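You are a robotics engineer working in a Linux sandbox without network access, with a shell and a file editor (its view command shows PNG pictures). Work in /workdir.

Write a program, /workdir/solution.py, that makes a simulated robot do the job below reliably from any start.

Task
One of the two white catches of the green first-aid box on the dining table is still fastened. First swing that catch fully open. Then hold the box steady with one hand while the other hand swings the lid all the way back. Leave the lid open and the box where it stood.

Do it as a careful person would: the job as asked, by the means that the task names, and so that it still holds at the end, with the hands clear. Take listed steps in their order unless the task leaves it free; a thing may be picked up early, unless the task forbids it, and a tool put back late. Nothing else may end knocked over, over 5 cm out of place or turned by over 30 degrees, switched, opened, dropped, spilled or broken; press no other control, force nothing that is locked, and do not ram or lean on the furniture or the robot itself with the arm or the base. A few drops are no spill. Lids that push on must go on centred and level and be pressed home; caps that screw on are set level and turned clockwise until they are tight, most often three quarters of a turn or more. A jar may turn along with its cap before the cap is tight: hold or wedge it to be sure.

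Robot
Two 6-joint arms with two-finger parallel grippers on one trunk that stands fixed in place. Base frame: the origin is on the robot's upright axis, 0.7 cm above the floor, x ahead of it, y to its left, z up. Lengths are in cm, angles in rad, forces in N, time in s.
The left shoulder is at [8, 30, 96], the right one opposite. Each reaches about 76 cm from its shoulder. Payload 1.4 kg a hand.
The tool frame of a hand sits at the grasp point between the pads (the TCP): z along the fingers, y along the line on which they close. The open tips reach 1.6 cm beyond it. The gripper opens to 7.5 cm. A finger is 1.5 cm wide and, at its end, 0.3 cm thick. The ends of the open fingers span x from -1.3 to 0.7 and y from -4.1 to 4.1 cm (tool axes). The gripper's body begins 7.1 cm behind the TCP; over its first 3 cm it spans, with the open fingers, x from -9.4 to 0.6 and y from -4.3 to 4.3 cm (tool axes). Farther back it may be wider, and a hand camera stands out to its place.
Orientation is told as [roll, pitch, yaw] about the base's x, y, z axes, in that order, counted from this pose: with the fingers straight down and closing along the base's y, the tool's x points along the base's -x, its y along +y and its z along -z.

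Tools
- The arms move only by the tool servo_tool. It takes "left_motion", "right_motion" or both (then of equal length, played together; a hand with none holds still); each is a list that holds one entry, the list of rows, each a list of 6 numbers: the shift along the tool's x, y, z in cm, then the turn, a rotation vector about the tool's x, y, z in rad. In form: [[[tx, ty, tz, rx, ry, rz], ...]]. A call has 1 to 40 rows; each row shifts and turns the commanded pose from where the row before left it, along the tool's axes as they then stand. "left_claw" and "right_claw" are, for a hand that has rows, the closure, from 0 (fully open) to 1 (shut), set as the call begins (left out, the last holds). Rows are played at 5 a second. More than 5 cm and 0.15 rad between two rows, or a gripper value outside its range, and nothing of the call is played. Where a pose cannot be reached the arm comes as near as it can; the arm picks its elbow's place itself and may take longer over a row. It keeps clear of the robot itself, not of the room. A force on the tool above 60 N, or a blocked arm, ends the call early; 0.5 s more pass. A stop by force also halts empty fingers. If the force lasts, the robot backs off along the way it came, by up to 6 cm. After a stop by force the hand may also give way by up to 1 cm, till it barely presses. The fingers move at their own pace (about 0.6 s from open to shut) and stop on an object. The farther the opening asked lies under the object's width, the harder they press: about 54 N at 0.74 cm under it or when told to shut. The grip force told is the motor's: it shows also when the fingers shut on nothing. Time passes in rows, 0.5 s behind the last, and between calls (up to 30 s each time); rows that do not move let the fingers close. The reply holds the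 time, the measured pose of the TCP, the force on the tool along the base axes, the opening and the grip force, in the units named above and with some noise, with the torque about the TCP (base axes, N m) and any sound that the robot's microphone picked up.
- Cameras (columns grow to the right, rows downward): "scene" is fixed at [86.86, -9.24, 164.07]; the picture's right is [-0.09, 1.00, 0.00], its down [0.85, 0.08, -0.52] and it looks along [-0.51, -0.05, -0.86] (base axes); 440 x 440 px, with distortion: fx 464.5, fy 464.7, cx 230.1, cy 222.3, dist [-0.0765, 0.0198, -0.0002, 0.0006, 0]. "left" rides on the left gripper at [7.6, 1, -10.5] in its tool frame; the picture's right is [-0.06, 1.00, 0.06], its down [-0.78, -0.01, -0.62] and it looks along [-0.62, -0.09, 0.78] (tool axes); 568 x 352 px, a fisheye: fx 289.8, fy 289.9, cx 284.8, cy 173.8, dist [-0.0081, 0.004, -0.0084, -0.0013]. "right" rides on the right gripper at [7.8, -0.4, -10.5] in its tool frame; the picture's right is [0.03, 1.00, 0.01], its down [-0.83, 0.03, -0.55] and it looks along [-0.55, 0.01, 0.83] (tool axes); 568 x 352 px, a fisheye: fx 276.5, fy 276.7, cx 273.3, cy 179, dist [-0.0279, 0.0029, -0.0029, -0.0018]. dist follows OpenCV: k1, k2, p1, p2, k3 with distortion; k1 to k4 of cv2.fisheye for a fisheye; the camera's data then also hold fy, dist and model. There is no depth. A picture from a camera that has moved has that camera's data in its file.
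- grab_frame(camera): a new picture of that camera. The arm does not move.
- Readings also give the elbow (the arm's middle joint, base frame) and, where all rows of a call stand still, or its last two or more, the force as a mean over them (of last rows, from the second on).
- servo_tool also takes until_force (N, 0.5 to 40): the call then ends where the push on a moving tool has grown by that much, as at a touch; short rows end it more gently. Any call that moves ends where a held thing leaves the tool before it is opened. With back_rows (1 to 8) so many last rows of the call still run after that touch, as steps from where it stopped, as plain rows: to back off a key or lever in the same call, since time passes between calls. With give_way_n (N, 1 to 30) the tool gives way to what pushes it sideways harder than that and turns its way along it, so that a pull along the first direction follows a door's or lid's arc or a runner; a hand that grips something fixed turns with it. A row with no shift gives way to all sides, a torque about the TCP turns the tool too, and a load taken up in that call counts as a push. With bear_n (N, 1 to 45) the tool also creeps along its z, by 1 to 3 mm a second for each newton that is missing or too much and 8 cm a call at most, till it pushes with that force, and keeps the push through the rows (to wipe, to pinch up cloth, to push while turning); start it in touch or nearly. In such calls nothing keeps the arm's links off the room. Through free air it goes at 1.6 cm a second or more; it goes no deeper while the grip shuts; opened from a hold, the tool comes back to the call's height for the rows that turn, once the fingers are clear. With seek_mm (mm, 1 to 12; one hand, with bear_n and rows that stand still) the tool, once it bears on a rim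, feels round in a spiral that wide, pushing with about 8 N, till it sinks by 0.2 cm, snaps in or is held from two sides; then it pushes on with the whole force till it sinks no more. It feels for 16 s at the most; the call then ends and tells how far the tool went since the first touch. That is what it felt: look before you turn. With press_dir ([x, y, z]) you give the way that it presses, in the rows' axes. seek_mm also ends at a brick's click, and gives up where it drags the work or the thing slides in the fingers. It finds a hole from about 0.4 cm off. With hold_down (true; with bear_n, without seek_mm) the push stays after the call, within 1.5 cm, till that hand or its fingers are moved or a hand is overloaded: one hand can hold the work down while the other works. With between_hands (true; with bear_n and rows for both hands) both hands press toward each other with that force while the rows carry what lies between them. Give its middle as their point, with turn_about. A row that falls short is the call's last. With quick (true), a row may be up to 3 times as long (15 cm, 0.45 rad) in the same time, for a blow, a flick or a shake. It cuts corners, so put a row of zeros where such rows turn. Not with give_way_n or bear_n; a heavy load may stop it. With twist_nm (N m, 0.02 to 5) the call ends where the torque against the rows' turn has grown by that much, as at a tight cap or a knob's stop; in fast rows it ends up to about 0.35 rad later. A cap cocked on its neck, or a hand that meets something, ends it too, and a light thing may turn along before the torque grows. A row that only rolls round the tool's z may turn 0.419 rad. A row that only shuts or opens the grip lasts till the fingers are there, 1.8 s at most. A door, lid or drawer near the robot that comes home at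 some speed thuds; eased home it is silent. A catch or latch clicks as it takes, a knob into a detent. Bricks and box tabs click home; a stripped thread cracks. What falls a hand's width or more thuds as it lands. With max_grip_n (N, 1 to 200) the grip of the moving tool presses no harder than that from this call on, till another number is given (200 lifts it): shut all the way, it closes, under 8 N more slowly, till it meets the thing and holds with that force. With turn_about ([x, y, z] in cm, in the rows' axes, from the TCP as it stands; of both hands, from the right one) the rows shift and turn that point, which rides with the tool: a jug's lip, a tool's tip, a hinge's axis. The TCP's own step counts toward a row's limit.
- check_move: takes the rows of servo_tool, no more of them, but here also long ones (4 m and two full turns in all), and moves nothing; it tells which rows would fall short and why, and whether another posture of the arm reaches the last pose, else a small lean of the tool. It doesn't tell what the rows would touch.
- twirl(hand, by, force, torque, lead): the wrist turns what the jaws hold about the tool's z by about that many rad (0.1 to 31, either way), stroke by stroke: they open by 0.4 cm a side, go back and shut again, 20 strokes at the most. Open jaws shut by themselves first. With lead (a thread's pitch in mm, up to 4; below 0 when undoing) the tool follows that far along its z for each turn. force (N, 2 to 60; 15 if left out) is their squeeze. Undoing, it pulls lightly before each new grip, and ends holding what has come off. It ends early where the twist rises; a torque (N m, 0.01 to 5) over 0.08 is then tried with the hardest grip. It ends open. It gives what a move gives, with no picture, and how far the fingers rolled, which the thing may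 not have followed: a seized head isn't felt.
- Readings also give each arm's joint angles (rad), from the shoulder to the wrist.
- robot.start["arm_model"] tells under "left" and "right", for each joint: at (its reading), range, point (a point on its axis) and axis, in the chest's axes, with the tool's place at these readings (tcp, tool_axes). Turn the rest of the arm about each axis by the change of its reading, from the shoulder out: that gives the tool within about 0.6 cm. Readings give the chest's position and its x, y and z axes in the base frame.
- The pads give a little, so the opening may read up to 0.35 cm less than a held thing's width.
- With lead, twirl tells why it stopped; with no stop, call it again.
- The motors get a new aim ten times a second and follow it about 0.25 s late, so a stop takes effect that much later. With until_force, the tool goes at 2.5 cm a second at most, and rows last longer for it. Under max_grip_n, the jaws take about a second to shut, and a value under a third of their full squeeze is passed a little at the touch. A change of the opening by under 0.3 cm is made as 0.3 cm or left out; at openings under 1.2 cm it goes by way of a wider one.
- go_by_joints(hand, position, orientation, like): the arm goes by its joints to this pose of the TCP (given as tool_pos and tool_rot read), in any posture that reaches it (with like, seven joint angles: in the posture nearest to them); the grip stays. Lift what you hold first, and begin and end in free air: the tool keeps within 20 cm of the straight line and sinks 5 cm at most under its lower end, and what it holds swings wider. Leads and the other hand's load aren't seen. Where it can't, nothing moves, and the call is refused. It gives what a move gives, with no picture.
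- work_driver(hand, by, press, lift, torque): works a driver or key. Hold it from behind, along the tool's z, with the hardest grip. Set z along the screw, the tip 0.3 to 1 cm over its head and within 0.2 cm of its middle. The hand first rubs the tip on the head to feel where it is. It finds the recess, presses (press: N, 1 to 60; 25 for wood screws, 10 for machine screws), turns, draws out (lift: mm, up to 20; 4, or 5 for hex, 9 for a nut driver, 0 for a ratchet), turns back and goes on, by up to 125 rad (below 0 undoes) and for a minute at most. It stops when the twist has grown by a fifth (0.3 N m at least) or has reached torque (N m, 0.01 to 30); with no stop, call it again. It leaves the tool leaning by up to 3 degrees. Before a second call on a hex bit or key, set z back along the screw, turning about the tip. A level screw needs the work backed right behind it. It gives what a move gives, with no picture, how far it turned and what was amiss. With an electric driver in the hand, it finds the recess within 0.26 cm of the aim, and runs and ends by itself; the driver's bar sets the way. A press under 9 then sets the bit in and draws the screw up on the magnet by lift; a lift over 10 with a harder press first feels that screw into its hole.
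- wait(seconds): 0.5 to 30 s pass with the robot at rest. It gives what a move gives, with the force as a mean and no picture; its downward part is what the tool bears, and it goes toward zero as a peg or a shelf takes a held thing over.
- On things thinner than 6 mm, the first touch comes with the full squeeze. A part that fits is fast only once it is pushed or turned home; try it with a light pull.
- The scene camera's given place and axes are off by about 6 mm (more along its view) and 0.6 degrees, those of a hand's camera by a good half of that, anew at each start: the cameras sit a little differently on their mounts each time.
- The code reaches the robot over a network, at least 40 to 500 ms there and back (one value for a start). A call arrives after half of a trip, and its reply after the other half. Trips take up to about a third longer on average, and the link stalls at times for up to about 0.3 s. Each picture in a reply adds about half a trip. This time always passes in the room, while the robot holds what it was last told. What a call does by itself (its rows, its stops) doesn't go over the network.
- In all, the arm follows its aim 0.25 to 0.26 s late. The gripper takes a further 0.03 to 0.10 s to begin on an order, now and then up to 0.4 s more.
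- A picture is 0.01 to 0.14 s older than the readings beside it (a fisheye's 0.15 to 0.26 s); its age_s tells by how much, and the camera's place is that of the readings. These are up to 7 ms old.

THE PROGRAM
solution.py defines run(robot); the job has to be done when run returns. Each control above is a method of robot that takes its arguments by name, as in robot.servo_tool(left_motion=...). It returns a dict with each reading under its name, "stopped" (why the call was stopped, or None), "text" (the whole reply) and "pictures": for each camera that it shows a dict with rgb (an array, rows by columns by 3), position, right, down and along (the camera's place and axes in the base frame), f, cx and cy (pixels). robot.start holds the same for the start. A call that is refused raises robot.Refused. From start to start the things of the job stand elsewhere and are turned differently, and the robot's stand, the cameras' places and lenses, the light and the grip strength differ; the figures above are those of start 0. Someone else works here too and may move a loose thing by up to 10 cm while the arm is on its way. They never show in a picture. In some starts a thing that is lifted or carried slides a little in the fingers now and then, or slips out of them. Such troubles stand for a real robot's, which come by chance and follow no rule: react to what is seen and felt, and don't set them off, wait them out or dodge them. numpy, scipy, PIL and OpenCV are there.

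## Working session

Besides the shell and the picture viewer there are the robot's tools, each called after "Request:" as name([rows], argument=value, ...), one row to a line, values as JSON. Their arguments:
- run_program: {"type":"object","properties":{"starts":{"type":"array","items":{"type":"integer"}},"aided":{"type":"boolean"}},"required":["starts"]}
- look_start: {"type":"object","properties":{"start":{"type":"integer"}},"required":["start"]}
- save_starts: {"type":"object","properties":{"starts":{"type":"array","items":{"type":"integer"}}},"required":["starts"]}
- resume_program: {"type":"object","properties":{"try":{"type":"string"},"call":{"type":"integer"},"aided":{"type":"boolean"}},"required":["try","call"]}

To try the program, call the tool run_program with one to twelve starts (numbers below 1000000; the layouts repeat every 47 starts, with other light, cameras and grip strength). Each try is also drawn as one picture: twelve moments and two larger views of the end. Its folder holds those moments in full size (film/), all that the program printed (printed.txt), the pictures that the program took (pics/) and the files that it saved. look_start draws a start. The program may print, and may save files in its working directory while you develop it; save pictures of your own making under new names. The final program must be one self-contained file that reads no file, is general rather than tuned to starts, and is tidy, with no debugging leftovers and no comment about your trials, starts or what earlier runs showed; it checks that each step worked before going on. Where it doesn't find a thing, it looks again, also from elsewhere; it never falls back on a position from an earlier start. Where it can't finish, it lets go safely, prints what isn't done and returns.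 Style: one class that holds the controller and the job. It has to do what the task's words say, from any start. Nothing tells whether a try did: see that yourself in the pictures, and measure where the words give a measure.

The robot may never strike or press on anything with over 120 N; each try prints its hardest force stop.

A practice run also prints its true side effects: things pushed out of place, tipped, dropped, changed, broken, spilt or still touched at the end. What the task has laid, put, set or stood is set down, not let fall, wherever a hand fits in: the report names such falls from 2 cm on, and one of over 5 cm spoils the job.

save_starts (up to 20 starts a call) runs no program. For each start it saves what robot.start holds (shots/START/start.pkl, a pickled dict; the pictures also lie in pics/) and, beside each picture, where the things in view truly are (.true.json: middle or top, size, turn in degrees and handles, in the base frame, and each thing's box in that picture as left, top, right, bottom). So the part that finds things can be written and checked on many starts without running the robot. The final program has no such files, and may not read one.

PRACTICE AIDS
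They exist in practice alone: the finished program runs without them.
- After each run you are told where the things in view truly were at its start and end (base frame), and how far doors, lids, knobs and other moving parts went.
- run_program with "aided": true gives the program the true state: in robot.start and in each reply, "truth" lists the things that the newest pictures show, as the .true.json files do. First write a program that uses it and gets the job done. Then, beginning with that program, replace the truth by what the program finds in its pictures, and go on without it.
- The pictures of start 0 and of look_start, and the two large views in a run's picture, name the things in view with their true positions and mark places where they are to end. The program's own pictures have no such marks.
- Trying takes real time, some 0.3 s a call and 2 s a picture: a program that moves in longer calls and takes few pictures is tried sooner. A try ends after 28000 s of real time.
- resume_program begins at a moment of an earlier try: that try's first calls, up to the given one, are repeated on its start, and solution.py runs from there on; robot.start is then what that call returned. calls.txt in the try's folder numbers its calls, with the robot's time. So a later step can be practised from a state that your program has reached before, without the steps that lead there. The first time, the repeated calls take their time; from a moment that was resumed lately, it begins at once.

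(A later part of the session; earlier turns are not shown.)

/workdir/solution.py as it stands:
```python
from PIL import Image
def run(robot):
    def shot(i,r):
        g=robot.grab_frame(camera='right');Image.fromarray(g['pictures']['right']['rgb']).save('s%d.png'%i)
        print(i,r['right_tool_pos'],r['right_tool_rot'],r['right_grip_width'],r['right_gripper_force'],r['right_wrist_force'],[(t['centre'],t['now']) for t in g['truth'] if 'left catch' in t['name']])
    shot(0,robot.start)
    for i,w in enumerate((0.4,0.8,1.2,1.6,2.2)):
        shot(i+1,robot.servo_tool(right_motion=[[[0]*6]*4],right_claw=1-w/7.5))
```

View /workdir/runs/022_start13/film.png

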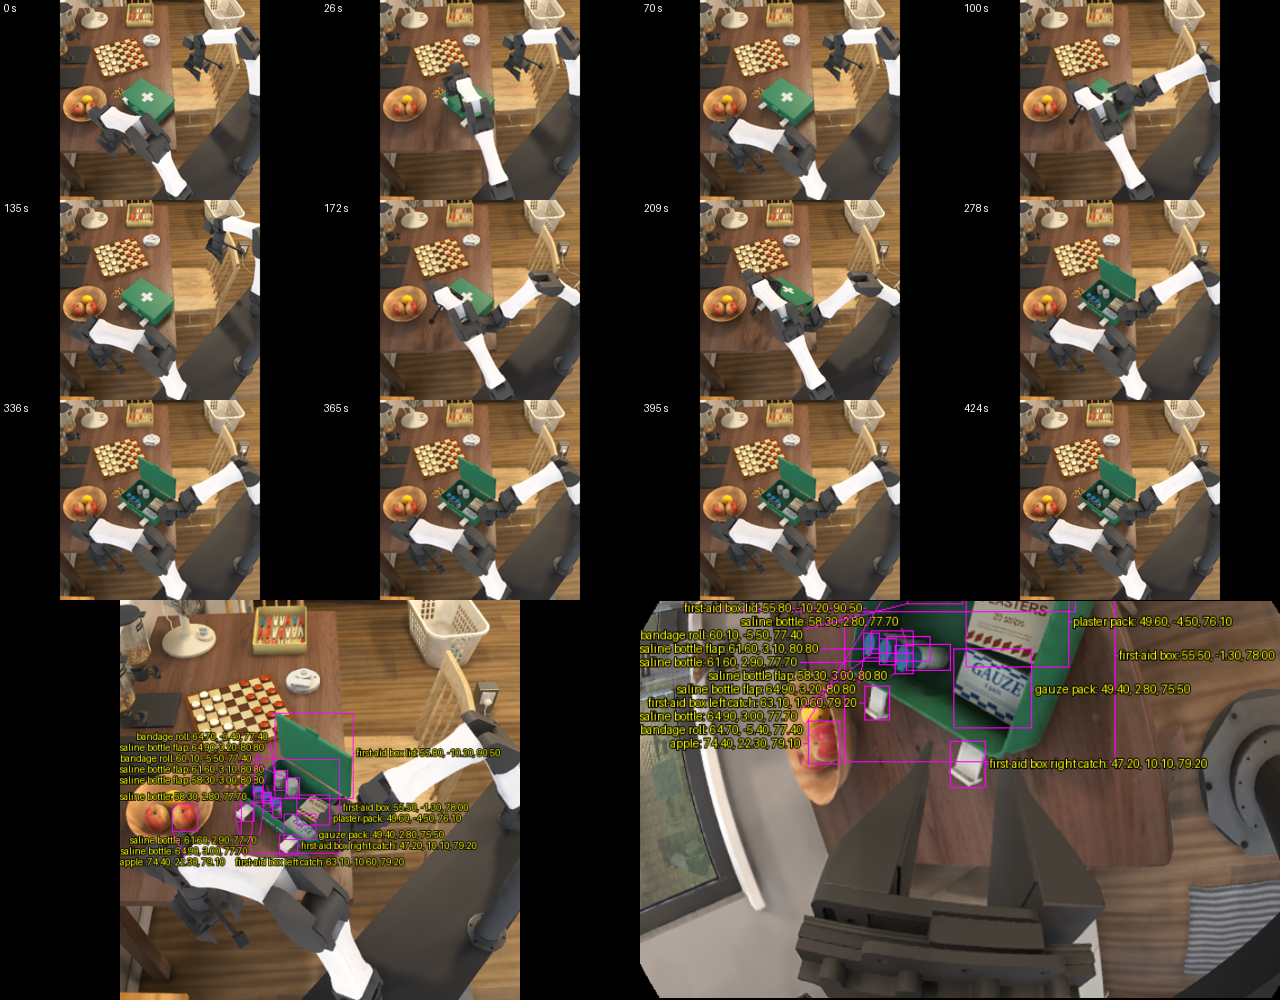

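```bash
cd /workdir && dev/L 022_start13 108 140 | sed 's/err.*//; s/approached as far as the arm can//' | cut -c1-210
```

```text
PLAN pry left z [-0.67 -0.07 -0.74] y [-0.2 -0.94 0.28] x [0.71 -0.33 -0.62]
PLAN lid left w 4.0 z [0. 0.64 -0.77] x [-0. -0.77 -0.64] spin [140. 0. 0.] tip [0. -9.11 7.02] hold [12. -6. 5.85] z [-0.71 -0. -0.71] crack 12
PLAN lid left w 4.0 z [0. 0.64 -0.77] x [-0. -0.77 -0.64] spin [140. 0. 0.] tip [0. -9.11 7.02] hold [12. -6. 5.85] z [-0.71 -0. -0.71] crack 12
 108 184.2 l [0.11 -8.06 11.86] dq [2 -5 1 -1 -3 -9] F [1 0 0] w 4.0 10N lid[15.4] box [-0.3 -0.4 0.] -1 0
 108 184.2 r [12.88 -5.86 5.25] dq [-7 5 -14 0 1 -4] F [-2 -2 2] w 0.0 40N lid[15.4] box [-0.3 -0.4 0.] -1 0
 TRK 31 True 0.91 [-0.39 -0.36] -0.5 lid 15.6
pinch_wall right
 110 185.8 r [14.1 -5.76 6.31] dq [0 -26 2 6 7 5] F [2 3 -1] w 0.0 40N lid[15.4] box [-0.4 -0.4 0.] -1 0
 111 187.9 r [14.05 -5.71 6.27] dq [2 -27 3 3 10 5] F [0 0 0] w 2.6 0N lid[15.4] box [-0.4 -0.4 0.] -1 0
 LOC 32 r 0.88 91 tip [13.92 -5.57 6.37] jump [-0.13 0.14 0.1] 
 113 189.5 r [12.28 -5.81 5.36] dq [-6 3 -18 -1 -8 -8] F [-2 -3 1] w 2.6 0N lid[15.5] box [-0.4 -0.4 0.] -1 0
 114 190.8 r [12.13 -5.98 5.56] dq [-7 -15 -18 3 -7 -6] F [-1 -1 -1] w 2.6 0N lid[15.5] box [-0.4 -0.4 0.] -1 0
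 115 191.8 r [11.9 -6.11 5.69] dq [-6 -21 -12 0 0 -3] F [-1 -2 -2] w 2.6 0N lid[15.4] box [-0.4 -0.4 0.] -1 0
 116 192.8 r [12.24 -5.79 5.54] dq [-4 -22 -8 11 0 -4] F [2 4 -2] w 2.6 0N lid[15.4] box [-0.4 -0.4 0.] -1 0
 LOC 33 r 0.89 83 tip [12.28 -5.83 5.5] jump [0.05 -0.04 -0.04] 
 118 194.0 r [12.2 -5.79 5.72] dq [-4 -19 -16 6 -3 -2] F [2 4 -1] w 2.6 0N lid[15.4] box [-0.4 -0.4 0.] -1 0
 119 195.0 r [11.95 -6.05 6.03] dq [-6 -7 -16 -2 -3 -1] F [-1 -2 0] w 2.6 0N lid[15.4] box [-0.4 -0.4 0.] -1 0
 120 196.0 r [11.86 -6.06 5.98] dq [-5 0 -16 15 -7 -1] F [-1 -1 1] w 2.6 0N lid[15.4] box [-0.4 -0.4 0.] -1 0
 121 197.0 r [12.12 -5.94 5.8] dq [-4 6 -16 10 -9 7] F [-2 -3 2] w 2.6 0N lid[15.5] box [-0.4 -0.4 0.] -1 0
 LOC 34 r 0.89 78 tip [12.12 -5.97 5.86] jump [0. -0.03 0.06] 
 123 199.3 r [12.1 -6. 5.83] dq [-4 2 -8 2 -8 1] F [0 0 1] w 1.55 7N lid[15.5] box [-0.4 -0.4 0.] -1 0
 124 200.5 r [12.1 -6. 5.83] dq [-4 2 -8 2 -8 1] F [-1 1 2] w 1.55 7N lid[15.5] box [-0.4 -0.4 0.] -1 0
carry_lid left 1.7802358370342162
 125 208.9 l [0.04 -6.06 16.66] dq [9 -30 1 -49 -56 22] F [0 2 -1] w 4.0 9N lid[31.3] box [-0.4 -0.5 0.] 0 0
 TRK 35 True 0.88 [-0.51 -0.52] -0.0 lid 31.8
 127 217.5 l [0.11 -1.48 21.74] dq [12 -21 -12 -66 -62 18] F [-6 3 -6] w 4.0 9N lid[53.1] box [-0.5 -0.6 0.] 0 0
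 TRK 36 True 0.75 [-0.49 -0.64] 0.0 lid 56.0
 129 226.6 l [-0.02 5.9 25.15] dq [19 20 -5 -31 -34 4] F [2 2 1] w 3.97 9N lid[75.4] box [-0.7 -0.2 0.] 0 0
 TRK 37 True 0.91 [-0.67 -0.22] 0.1 lid 75.4
 131 230.9 l [1.09 8.52 24.39] dq [0 0 0 0 0 0] F [10 -3 3] w 2.33 0N lid[87.7] box [-0.6 -0.2 0.] 0 0 stopped in row 16 (left hand): the held thing left the tool
!! carry_lid the lid's tab has slipped out of the fingers
!! open_lid the lid's tab has slipped out of the fingers
let_go
withdraw right
 132 232.3 r [12.26 -5.99 5.88] dq [0 0 1 -1 0 -2] F [0 -1 0] w 3.1 0N lid[87.8] box [-0.6 -0.2 0.] 0 0
 133 234.7 r [15.12 -6.13 11.] dq [2 -18 0 -1 5 0] F [1 0 -1] w 3.1 0N lid[87.8] box [-0.6 -0.2 0.] 0 0
 134 236.9 r [16.58 -2.7 18.31] dq [0 0 0 0 0 0] F [-1 -4 -2] w 3.1 0N lid[87.8] box [-0.6 -0.2 0.] 0 0 right hand out of reach, : row 6 (row 6: the arm would meet the other arm; short by 2.1 cm and 0.017 rad)
withdraw left
 135 239.3 l [1.2 4.64 27.61] dq [-4 -11 -7 0 -3 -2] F [-2 -1 -2] w 0.0 4N lid[87.8] box [-0.6 -0.2 0.] 0 0
 136 247.2 l [18.07 -40.94 19.43] dq [-5 -15 14 -2 3 3] F [4 0 1] w 0.0 5N lid[87.8] box [-0.6 -0.2 0.] 0 0
survey
 SURVEY [-0.62 -0.21] -0.3 [90. 90. 87.7] lid[87.8] box [-0.6 -0.2 0.] 0 0
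open_lid
PLAN lid left w 4.0 z [0. 0.64 -0.77] x [-0. -0.77 -0.64] spin [140. 0. 0.] tip [0. -9.11 7.02] hold [12. -6. 5.85] z [-0.71 -0. -0.71] crack 12
take_tab left
 138 256.2 l [0.03 7.56 27.76] dq [2 13 -4 -8 -6 0] F [-4 2 -1] w 6.17 0N lid[87.8] box [-0.6 -0.2 0.] 0 0
 TRK 39 True 0.84 [-0.64 -0.19] -0.0 lid 87.0
 LOC 40 l 0.86 85 tip [0.03 6.31 27.25] jump [-0.05 -1.21 -0.51] 
PLAN lid left w 4.0 z [0. 0.64 -0.77] x [-0. -0.77 -0.64] spin [140. 0. 0.] tip [0. -9.11 7.02] hold [12. -6. 5.85] z [-0.71 -0. -0.71] crack 12
PLAN lid left w 4.0 z [0. 0.64 -0.77] x [-0. -0.77 -0.64] spin [140. 0. 0.] tip [0. -9.11 7.02] hold [12. -6. 5.85] z [-0.71 -0. -0.71] crack 12
PLAN lid left w 4.0 z [0. 0.64 -0.77] x [-0. -0.77 -0.64] spin [140. 0. 0.] tip [0. -9.11 7.02] hold [12. -6. 5.85] z [-0.71 -0. -0.71] crack 12
PLAN lid left w 4.0 z [0. 0.64 -0.77] x [-0. -0.77 -0.64] spin [140. 0. 0.] tip [0. -9.11 7.02] hold [12. -6. 5.85] z [-0.71 -0. -0.71] crack 12
PLAN lid left w 4.0 z [0. 0.64 -0.77] x [-0. -0.77 -0.64] spin [140. 0. 0.] tip [0. -9.11 7.02] hold [12. -6. 5.85] z [-0.71 -0. -0.71] crack 12
```

```bash
cd /workdir && ls && wc -l src/*.py dev/*.py && cat build.sh && cat src/a_geom.py
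```

```text
__pycache__
build.sh
dev
pics
runs
shots
solution.py
src
src_bak021
start0
tab.py
   177 src/a_geom.py
   284 src/b_vision.py
   253 src/c_plan.py
   446 src/d_job.py
    22 dev/a1.py
    16 dev/a2.py
    36 dev/base.py
    63 dev/base2.py
    11 dev/common.py
    17 dev/e1.py
    12 dev/e10.py
    13 dev/e11.py
    20 dev/e2.py
    26 dev/e3.py
    30 dev/e4.py
    34 dev/e5.py
    35 dev/e6.py
    15 dev/e7.py
    24 dev/e8.py
    14 dev/e9.py
     5 dev/ed.py
    77 dev/hooks.py
    41 dev/kin.py
    42 dev/mkprobe.py
    14 dev/mont.py
     8 dev/p1.py
     9 dev/p2.py
    29 dev/p3.py
    17 dev/p4.py
    15 dev/p5.py
    32 dev/p6.py
     9 dev/t1.py
    26 dev/t2.py
    16 dev/t3.py
    46 dev/t4.py
     7 dev/t5.py
     8 dev/t6.py
    16 dev/t7.py
    17 dev/t8.py
     9 dev/t9.py
    19 dev/v1.py
   128 dev/vis.py
    27 dev/x1.py
  2165 total
#!/bin/sh
cd /workdir; cat src/[a-d]_*.py > solution.py
[ "$1" = dev ] && cat dev/hooks.py >> solution.py
python3 -m py_compile solution.py && wc -l solution.py
"""Open the green first-aid box: unfasten its catch, then hold the box and swing the lid back.

Lengths are in cm, angles in rad, forces in N. The box frame has its origin on the table under
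the middle of the box, u along its length, v toward its hinge and z up.
"""
import contextlib
import itertools
from collections import namedtuple

import cv2
import numpy as np
from numpy.linalg import inv, norm
from scipy.spatial.distance import cdist
from scipy.spatial.transform import Rotation

HANDS = ("left", "right")
SIDE = {"left": 1, "right": -1}
DEG = np.pi / 180
X_AXIS, Y_AXIS, Z_AXIS = np.eye(3)

# The arms, by their six moving joints.
JOINT_LOW = np.array([-2.58, -1.536, 0.242, -1.536, 0.035, -2.06])
JOINT_HIGH = np.array([3.02, 2.06, 3.05, 1.536, 3.107, 2.06])
JOINT_STIFFNESS = np.array([80.0, 80, 80, 10, 10, 10])  # N m / rad
UPPER_ARM, FOREARM, WRIST_LINK, ELBOW_OFFSET = 26.4, 25.22, 7.39, 0.242
SHOULDER = np.array([6.0, 30, 96])
JOINT_FRICTION = np.array([3, 10, 9, 6, 5, 5]) / 1000  # how far the aims run ahead of moving joints, at least
MOST_LEAD, MOST_STRAIN = 0.045, 0.34  # how far they may run ahead in free air, and when pressing
MOST_SPAN = 50.9  # from the shoulder to the end of the forearm
WRIST = np.array([-4.4, 0, -16.65])  # in the tool frame
TIP = np.array([0.1, 0, 1.6])
FULL_OPENING = 7.5
# A finger is straight on the camera's side and flares on the other: z, x of that edge, thickness.
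FINGER = np.array([(-7.2, -9.4, 2.9), (-5.7, -7, 2.8), (-3.5, -4.5, 1.8), (-2.5, -3.4, 1.39), (-1.5, -2.68, 0.96),
                   (-0.5, -2.08, 0.69), (0.5, -1.39, 0.52), (1.3, -0.62, 0.38), (1.6, -0.3, 0.3)])
FINGER_FRONT, FINGER_FLARE = 0.65, 38 * DEG

# The box. Its state is three angles: left catch, right catch, lid.
HALF_LENGTH, HALF_DEPTH, RIM, LID_TOP = 12.5, 8.5, 7.0, 8.4
HINGE = np.array([0, 8.7, 7.2])
CATCH_U = (-8.0, 8.0)
CAP_BACK = -8.0  # v of the edge with which a fastened catch overlaps the lid
TAB_WIDTH, TAB_THICKNESS, TAB_HEIGHT = 4.0, 0.6, 7.7
CATCH_OPEN, LID_OPEN = 90 * DEG, 100 * DEG
LID = 2
GREEN, WHITE = 1, 2


# ---------------------------------------------------------------- geometry

def unit(v):
    v = np.asarray(v, float)
    return v / norm(v, axis=-1, keepdims=True)


def turn(axis, angle=1.0):
    """Rotation matrices about an axis, for one angle or for an array of them."""
    vec = np.asarray(axis, float) * np.asarray(angle, float)[..., None]
    return Rotation.from_rotvec(vec.reshape(-1, 3)).as_matrix().reshape(vec.shape + (3,))


def rotvec(R):
    return Rotation.from_matrix(R).as_rotvec()


def pose(R=np.eye(3), p=(0, 0, 0)):
    p = np.asarray(p, float)
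    T = np.zeros(np.broadcast_shapes(R.shape[:-2], p.shape[:-1]) + (4, 4))
    T[..., :3, :3], T[..., :3, 3], T[..., 3, 3] = R, p, 1
    return T


def place(R, target, point=TIP):
    """The tool pose of orientation R that puts a point of the tool on the target."""
    return pose(R, target - (R @ np.asarray(point, float)[..., None])[..., 0])


def shifted(T, shift):
    return pose(p=shift) @ T


def backed(T, distance):
    return T @ pose(p=[0, 0, -distance])


def apply(T, points):
    points = np.asarray(points, float)
    if points.ndim == 1:
        return T[..., :3, :3] @ points + T[..., :3, 3]
    return points @ np.swapaxes(T[..., :3, :3], -1, -2) + T[..., None, :3, 3]


def vectors(*columns):
    return np.stack(np.broadcast_arrays(*columns), -1).astype(float)


def grid(*axes):
    return [a.ravel() for a in np.meshgrid(*axes, indexing="ij")]


def lid_frame(angle):
    return place(turn(-X_AXIS, angle), HINGE, HINGE)


def arc_angle(point):
    """The angle at which a point of the box frame stands about the lid's hinge."""
    return np.arctan2(point[2] - HINGE[2], HINGE[1] - point[1])


def catch_frame(angle):
    pivot = np.array([0, -8.93, 4.7])
    return place(turn(X_AXIS, angle), pivot, pivot)


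# ---------------------------------------------------------------- the arm

def inverse_kinematics(hand, T):
    """Joint angles for tool poses, and how far each pose stretches the arm."""
    s = SIDE[hand]
    x, z = T[..., :3, 0], T[..., :3, 2]
    wrist = apply(T, WRIST) - SHOULDER * [1, s, 1]
    heading = np.arctan2(wrist[..., 1], wrist[..., 0])
    ahead = vectors(np.cos(heading), np.sin(heading), 0)
    aside = np.arcsin(np.clip((z * np.cross(Z_AXIS, ahead)).sum(-1), -1, 1))
    dip = np.arctan2(-z[..., 2], (z * ahead).sum(-1))
    out = norm(wrist[..., :2], axis=-1) - 2 - WRIST_LINK * np.cos(dip)
    height = wrist[..., 2] + WRIST_LINK * np.sin(dip)
    span = np.hypot(out, height)
    a, b = UPPER_ARM, FOREARM
    rise = np.arctan2(height, out) + np.arccos(np.clip((a * a + span ** 2 - b * b) / (2 * a * span), -1, 1))
    elbow = ELBOW_OFFSET + np.arccos(np.clip((span ** 2 - a * a - b * b) / (2 * a * b), -1, 1))
    under = -ahead * np.sin(dip)[..., None] - Z_AXIS * np.cos(dip)[..., None]
    roll = np.arctan2((np.cross(under, x) * z).sum(-1), (under * x).sum(-1))
    return vectors(-s * heading, np.pi / 2 - rise, elbow, dip + rise - elbow, np.pi / 2 + s * aside, -s * roll), span


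def forward_kinematics(hand, q):
    """The tool pose, and a point and the direction of each joint's axis."""
    s = SIDE[hand]
    q = np.moveaxis(np.asarray(q, float), -1, 0)[..., None]
    ahead = X_AXIS * np.cos(q[0]) - s * Y_AXIS * np.sin(q[0])
    across = np.cross(Z_AXIS, ahead)

    def raised(angle):
        return ahead * np.cos(angle) + Z_AXIS * np.sin(angle)

    rise, aside, roll = np.pi / 2 - q[1], s * (q[4] - np.pi / 2), -s * q[5]
    dip = q[3] + q[2] - rise
    base = SHOULDER * [1, s, 1] + 0 * ahead
    shoulder = base + 2 * ahead
    elbow = shoulder + UPPER_ARM * raised(rise)
    knuckle = elbow + FOREARM * raised(rise - q[2] + ELBOW_OFFSET)
    wrist = knuckle + WRIST_LINK * raised(-dip)
    under = raised(-dip - np.pi / 2)
    z = raised(-dip) * np.cos(aside) + across * np.sin(aside)
    x = under * np.cos(roll) + np.cross(z, under) * np.sin(roll)
    points = np.stack([base, shoulder, elbow, knuckle, wrist, wrist], -2)
    axes = np.stack([0 * ahead - s * Z_AXIS, across, across, across, -s * under, -s * z], -2)
    return place(np.stack([x, np.cross(z, x), z], -1), wrist, WRIST), points, axes


def within_reach(hand, T):
    """Tool poses, pointed farther outward about their fingertips where they would overstretch the arm."""
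    tip = apply(T, TIP)
    axis = unit(np.cross(tip - apply(T, WRIST), tip - SHOULDER * [1, SIDE[hand], 1]))
    for _ in range(8):
        excess = np.clip(inverse_kinematics(hand, T)[1] - MOST_SPAN, 0, 1)
        T = place(turn(axis, excess / 25) @ T[..., :3, :3], tip)
    return T


def joint_torques(hand, q, force):
    """The joint torques (N m) with which the fingertips exert a force."""
    T, points, axes = forward_kinematics(hand, q)
    return np.cross(axes, apply(T, TIP)[..., None, :] - points) @ force / 100
```

```bash
cd /workdir && cat src/c_plan.py
```

```text
# ---------------------------------------------------------------- planning

# Balls (x, y, z, radius) in the tool frame that cover the hand but for its fingertips.
HAND_BALLS = np.array(
    [(x, s * y, z, r) for s in (-1, 1) for x, y, z, r in
     [(-0.5, 2.6, -4.5, 1.2), (-4.2, 2.6, -4.5, 1.2), (-1.2, 3, -8.6, 2), (-4.4, 3, -8.6, 2), (-7.6, 3, -8.6, 2)]]
    + [(-4.4, 0, -12, 4), (-4.4, 0, -16.6, 4.5), (2, 0, -11.5, 1.5), (5, 0, -11.5, 1.5), (8.6, 0, -11.4, 2.4)])
ARM_RADII = np.r_[HAND_BALLS[:, 3], 4.5, 4, 4, 4, 5.5, 6, 6, 6, 6]
FINGERTIPS = vectors(*grid([-1], [-3.5, 0, 3.5], [0.6, -2]))
CLUTTER_HEIGHT = 8.0  # room left under wrists and cameras for whatever else stands on the table
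PRY_FORCES = -np.array([(0, 1, 15), (0, 4, 24), (0, 7, 36), (0, 11, 45)])
SQUEEZE = 12
CATCH_STROKE = [(-8.7, 8.75), (-9.5, 8.5), (-10.3, 7.6), (-11.1, 6.6), (-11.5, 5.6), (-11.6, 4.6)]  # v, z of the tips
RIM_OPENING = 2.6
HANDY_PLACE = np.array([48.0, 0, 83])
UNFIT = 1000.0

# A grip on the lid's tab, in the shut lid's frame: the tool's orientation, how it turns against the lid
# over the swing, the spot on the tab, the point of the tool on it, and the tab's width between the pads.
Grip = namedtuple("Grip", "R spin spot pad width cost")
# A hold on the box: shut fingertips against a wall with this outward normal, then, from the lid
# angle crack on, a pinch over that wall's rim.
Hold = namedtuple("Hold", "brace normal crack pinch cost")


def pick(options, index):
    return type(options)(*(field[index] for field in options))


def joined(*families):
    return type(families[0])(*map(np.concatenate, zip(*families)))


def cheapest(cost, most):
    return np.argsort(cost)[:min(most, (cost < UNFIT / 4).sum())]


def penalty(value, good, bad):
    """0 where a value is good, rising to 1 where it gets bad, and over UNFIT beyond that."""
    x = np.maximum((value - good) / (bad - good), 0)
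    return np.where(x > 1, UNFIT * x, x * x)


def hover(G):
    return shifted(backed(G, 4), 2.5 * Z_AXIS)


def lookout(hand):
    """A tool pose from which the hand's camera overlooks the table in front of the robot."""
    return pose(turn(Z_AXIS, -0.6 * SIDE[hand]) @ turn(Y_AXIS, np.pi - 0.4), [30, 14 * SIDE[hand], 104])


def arm_balls(hand, T, q):
    joints = forward_kinematics(hand, q)[1]
    forearm = np.linspace(joints[..., 3, :], joints[..., 2, :], 4, endpoint=False, axis=-2)
    upper_arm = np.linspace(joints[..., 2, :], joints[..., 1, :], 5, axis=-2)
    return np.concatenate([apply(T, HAND_BALLS[:, :3]), forearm, upper_arm], -2)


def lid_clearance(balls, angle, radii=ARM_RADII):
    local = apply(lid_frame(-angle), balls) - (RIM + LID_TOP) / 2 * Z_AXIS
    gap = norm(np.maximum(np.abs(local) - [HALF_LENGTH, HALF_DEPTH, (LID_TOP - RIM) / 2], 0), axis=-1)
    return (gap - radii).min(-1)


def arm_clearance(balls, others):
    gap = cdist(balls.reshape(-1, 3), others).reshape(*balls.shape[:-1], -1)
    return (gap - ARM_RADII[:, None] - ARM_RADII).min((-1, -2))


def joint_margin(q):
    return np.minimum(q - JOINT_LOW, JOINT_HIGH - q).min(-1)


def rate(hand, box, G, lid=0.0):
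    """How awkward tool poses G (box frame) are; also their joint angles and the balls of the arm."""
    q, span = inverse_kinematics(hand, box @ G)
    world = arm_balls(hand, box @ G, q)
    balls = apply(inv(box), world)
    cost = (3 * penalty(span, 45, 50.7) + 2 * penalty(joint_margin(q), 0.35, 0.1)
            + penalty((world[..., 0] - ARM_RADII)[..., :len(HAND_BALLS)].min(-1), 21, 15)
            + penalty((balls[..., 2] - ARM_RADII)[..., 10:].min(-1), CLUTTER_HEIGHT + 3, CLUTTER_HEIGHT + 0.3)
            + penalty(lid_clearance(balls, lid), 2, 0.3))
    return cost, q, balls


def fingertip_corners(G):
    return apply(G, finger_sections(0, TIP[2:]).reshape(-1, 3))


def plan_press(box, u, v):
    """The hand and the pose that set the shut fingertips on the lid, right behind a place on it.

    The fingers part toward the box's front, and the front one stands a little higher than the other.
    """
    tilt, skew, lean, flip = grid(np.arange(14, 25, 2) * DEG, np.arange(-24, 25, 6) * DEG,
                                  np.arange(-50, 51, 5) * DEG, [0, np.pi])
    R = turn(Z_AXIS, skew) @ turn(-X_AXIS, tilt) @ turn(Y_AXIS, np.pi + lean) @ turn(Z_AXIS, flip)
    corners = fingertip_corners(pose(R))
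    lowest = corners[np.arange(len(R)), corners[..., 2].argmin(1)]
    G = pose(R, vectors(u - lowest[:, 0], v - corners[..., 1].min(1), LID_TOP - lowest[:, 2]))
    plans = []
    for hand in HANDS:
        cost, q, _ = rate(hand, box, G)
        torque = joint_torques(hand, q, box[:3, :3] @ PRY_FORCES[2])
        cost += (0.3 * rate(hand, box, hover(G))[0] + 6 * penalty(np.abs(torque[:, 3:]).max(1), 1.5, 7)
                 + penalty(joint_margin(q + torque / JOINT_STIFFNESS), 0.25, 0.05)
                 + penalty(np.abs(tilt - 16 * DEG), 0, 9 * DEG) + 2 * penalty(np.abs(skew), 0, 25 * DEG)
                 + penalty(np.abs(lean), 0, 51 * DEG))
        plans += [(cost[i], hand, G[i]) for i in cheapest(cost, 1)]
    return min(plans, key=lambda plan: plan[0])[1:] if plans else None


def end_grips():
    """Grips across the tab's length, in which the tab can pivot between the pads as the lid swings.

    The hand leans over the lid by an angle that goes from first to last (below 0: out in front of it),
    and along the box by slant; flip is 1 with the camera on the side of the lid's top, else -1.
    """
    ways = [(first, last, 0, flip) for flip, low, high in ((1, -160, 44), (-1, -195, 0))
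            for first in range(-76, high + 1, 4) for last in range(first, low - 1, -10)]
    ways += [(first, last, slant, 1) for slant in (-24, -16, -8, 8, 16, 24)
             for first in range(0, 45, 4) for last in range(first, -17, -4)]
    first, last, slant, flip = (np.array(ways) * [DEG, DEG, DEG, 1]).T
    R = turn(-X_AXIS, first) @ turn(Y_AXIS, np.pi + slant) @ turn(Z_AXIS, flip * np.pi / 2)
    edge = np.clip(first + (flip < 0) * FINGER_FLARE, 0, 1)
    stand_off = np.maximum(1.05, (0.75 + 0.7 * np.sin(edge)) / np.cos(edge))
    depth = np.minimum(0.8, 0.95 - TAB_WIDTH / 2 * np.abs(np.sin(slant))) - 0.3 * np.sin(edge)
    cost = 2 * ((last - first) / LID_OPEN) ** 2 + (4 * np.abs(slant) + 4 * penalty(np.abs(slant), 8 * DEG, 25 * DEG)) + 2 * penalty(edge, 15 * DEG, 46 * DEG)
    return Grip(R, vectors(first - last, 0, 0), vectors(0, -HALF_DEPTH - stand_off, TAB_HEIGHT),
                vectors(0, 0, depth), np.full(len(R), TAB_WIDTH), cost)


def face_grips():
    """Grips across the tab's thickness; the hand comes from the front (bearing 0) or from a side."""
    flip, bearing, dip, swerve, last_dip = grid([-1, 1], np.arange(-50, 91, 10) * DEG, np.arange(25, 46, 5) * DEG,
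                                                np.arange(-40, 41, 20) * DEG, np.arange(-30, 31, 15) * DEG)

    def orientation(bearing, dip):
        return turn(Z_AXIS, -flip * bearing) @ turn(-X_AXIS, np.pi / 2 + dip) @ turn(Z_AXIS, (1 + flip) * np.pi / 2)

    R = orientation(bearing, dip)
    spin = rotvec(orientation(np.clip(bearing + swerve, -50 * DEG, 90 * DEG), last_dip) @ inv(R))
    cost = (2 * (norm(spin, axis=1) / 1.2) ** 2 + 3 * penalty(dip, 10 * DEG, 46 * DEG)
            + penalty(np.abs(last_dip), 0, 31 * DEG))
    aside = np.sin(bearing)
    bite = 0.45 + 0.45 * aside ** 2
    stand_off = 0.15 + 0.22 * aside ** 2 + bite * np.cos(bearing) + FINGER_FRONT * np.abs(aside)
    return Grip(R, spin, vectors(-0.6 * flip * aside, -HALF_DEPTH - stand_off, TAB_HEIGHT), vectors(0, 0, TIP[2] - bite),
                TAB_THICKNESS / np.cos(dip) + 2 * bite * np.tan(dip), cost)


def tab_pose(grip, angle):
    """The tool pose (box frame) of a grip on the tab, with the lid at that angle."""
    return lid_frame(angle) @ place(turn(grip.spin, min(angle / LID_OPEN, 1)) @ grip.R, grip.spot, grip.pad)


def finger_points(G, opening):
    return apply(G, finger_sections(opening, np.linspace(1.6, -5.7, 20)).reshape(-1, 3))


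def against_wall(G, normal):
    """Poses G, shifted till the shut fingers just touch the wall with this outward normal."""
    nearest = np.einsum("...ki,...i->...k", finger_points(G, 0), normal).min(-1)
    return shifted(G, normal * (np.abs(normal) @ [HALF_LENGTH, HALF_DEPTH, 0] - nearest)[..., None])


def end_holds():
    """Holds on an end wall; the hand tilts outward, clear of the lid, and may lean along the wall."""
    end, v, tilt, lean, flip = grid([-1, 1], np.arange(-6, 5, 2), np.arange(35, 56, 5) * DEG,
                                    np.arange(-50, 51, 10) * DEG, [-1, 1])
    R = turn(Y_AXIS, end * tilt) @ turn(X_AXIS, np.pi + lean) @ turn(Z_AXIS, flip * np.pi / 2)
    pinch = place(R, vectors(end * (HALF_LENGTH - 0.5), v, RIM - 0.6 - 0.55 * np.tan(tilt)))
    points = finger_points(pinch, RIM_OPENING)
    elevation = np.arctan2(points[..., 2] + 0.8 - RIM, HALF_DEPTH - points[..., 1])
    crack = np.where(np.abs(points[..., 0]) < HALF_LENGTH, elevation, 0).max(1)
    cost = 8 * penalty(crack, 8 * DEG, 52 * DEG) + 3 * penalty(tilt, 33 * DEG, 61 * DEG) + (lean / (60 * DEG)) ** 2
    normal = vectors(end, 0, 0)
    return Hold(against_wall(pinch, normal), normal, crack, pinch, cost)


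def back_holds():
    """Holds against the back wall throughout the swing, for when no end wall can be reached."""
    u, tilt, heading, flip = grid(np.arange(-10, 11, 5), np.arange(50, 71, 10) * DEG,
                                  np.arange(-40, 41, 20) * DEG, [-1, 1])
    R = turn(Z_AXIS, heading) @ turn(X_AXIS, np.pi - tilt) @ turn(Z_AXIS, (1 + flip) * np.pi / 2)
    normal = np.tile(Y_AXIS, (len(R), 1))
    brace = against_wall(place(R, vectors(u, HALF_DEPTH, RIM - 2.5)), normal)
    return Hold(brace, normal, np.full(len(R), LID_OPEN), brace, 15 + np.abs(u) / 10 + heading ** 2)


def plan_swings(hand, box, angles):
    """The best feasible grips for a hand to carry the tab through the lid's arc, and the arm's balls on it."""
    grips = joined(end_grips(), face_grips())
    G = np.stack([tab_pose(grips, angle) for angle in angles], 1)
    cost, q, balls = rate(hand, box, G, angles)
    cost = (grips.cost + cost.max(1) + cost.mean(1) + penalty(np.abs(np.diff(q, axis=1)).max((1, 2)), 0.3, 0.7)
            + 0.3 * rate(hand, box, hover(G[:, 0]))[0] + 0.3 * rate(hand, box, backed(G[:, -1], 4), LID_OPEN)[0])
    keep = cheapest(cost, 300)
    return pick(grips._replace(cost=cost), keep), balls[keep]


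def plan_holds(hand, box, angles):
    """The best feasible holds for a hand, and the arm's balls in them."""
    for holds in (end_holds(), back_holds()):
        cost, _, balls = rate(hand, box, holds.pinch)
        swept = np.min([lid_clearance(balls, angle) for angle in angles], axis=0)
        hover_cost, _, hover_balls = rate(hand, box, hover(holds.brace))
        cost += holds.cost + penalty(swept, 1.5, 0.2) + 0.3 * rate(hand, box, holds.brace)[0] + 0.3 * hover_cost
        for i in cheapest(cost, 80):
            yield pick(holds._replace(cost=cost), i), balls[i], hover_balls[i]


def plan_lid(box):
    """Which hand swings the lid with what grip, and how the other one holds the box."""
    angles = np.linspace(0, LID_OPEN, 11)
    plans = []
    for swinger, holder in itertools.permutations(HANDS):
        grips, swing_balls = plan_swings(swinger, box, angles)
        for hold, hold_balls, hover_balls in plan_holds(holder, box, angles) if len(swing_balls) else ():
            gap = np.c_[arm_clearance(swing_balls[:, ::2], hold_balls), arm_clearance(swing_balls[:, 0], hover_balls)]
            cost = hold.cost + grips.cost + 4 * penalty(gap.min(1), 8, 3.5)
            plans += [(cost[i], swinger, pick(grips, i), holder, hold) for i in cheapest(cost, 1)]
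    return min(plans, key=lambda plan: plan[0])[1:] if plans else None


def travel_shortfalls(hand, box, lid, q, other_balls):
    """By how much an arm at joint angles q comes too near the table, the lid, the trunk, the other arm, its limits."""
    T = forward_kinematics(hand, q)[0]
    arm = arm_balls(hand, T, q)
    balls, radii = np.concatenate([apply(T, FINGERTIPS), arm], -2), np.r_[np.ones(len(FINGERTIPS)), ARM_RADII]
    local = apply(inv(box), balls)
    return np.maximum(0, vectors(LID_TOP + 3 - (local[..., 2] - radii).min(-1), 4 - lid_clearance(local, lid, radii),
                                 15 - (arm[..., 0] - ARM_RADII)[..., :len(HAND_BALLS)].min(-1),
                                 5 - arm_clearance(arm, other_balls), 20 * (0.15 - joint_margin(q))))


def plan_travel(hand, box, lid, start, goal, other_balls):
    """Tool poses (base frame) from start to goal, joint by joint, bent round what is in the way; None if that fails."""
    first, last = inverse_kinematics(hand, within_reach(hand, np.array([start, goal])))[0]
    share = np.linspace(0, 1, 33)[:, None]
    share -= 0.08 * np.sin(2 * np.pi * share)
    waves = np.sin(np.pi * share * [1, 2, 3, 4]) / [1, 2, 4, 6]
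    low = np.where(np.arange(6) == 2, min(first[2], last[2], 0.6), JOINT_LOW)
    path, random = first + share * (last - first), np.random.default_rng(0)
    for spread in 0.5 * 0.8 ** np.arange(14):
        bends = np.r_[np.zeros((1, 4, 6)), random.normal(0, spread, (100, 4, 6))]
        paths = np.clip(path + waves @ bends, low, JOINT_HIGH)
        shortfalls = travel_shortfalls(hand, box, lid, paths, other_balls)
        best = ((shortfalls ** 2).sum((1, 2)) + 30 * (np.diff(paths, axis=1) ** 2).sum((1, 2))).argmin()
        path, shortfall = paths[best], shortfalls[best]
    if (shortfall < np.maximum(shortfall[[0, -1]].max(0) + 0.5, 1.5)).all():
        return forward_kinematics(hand, path[1:])[0]
```

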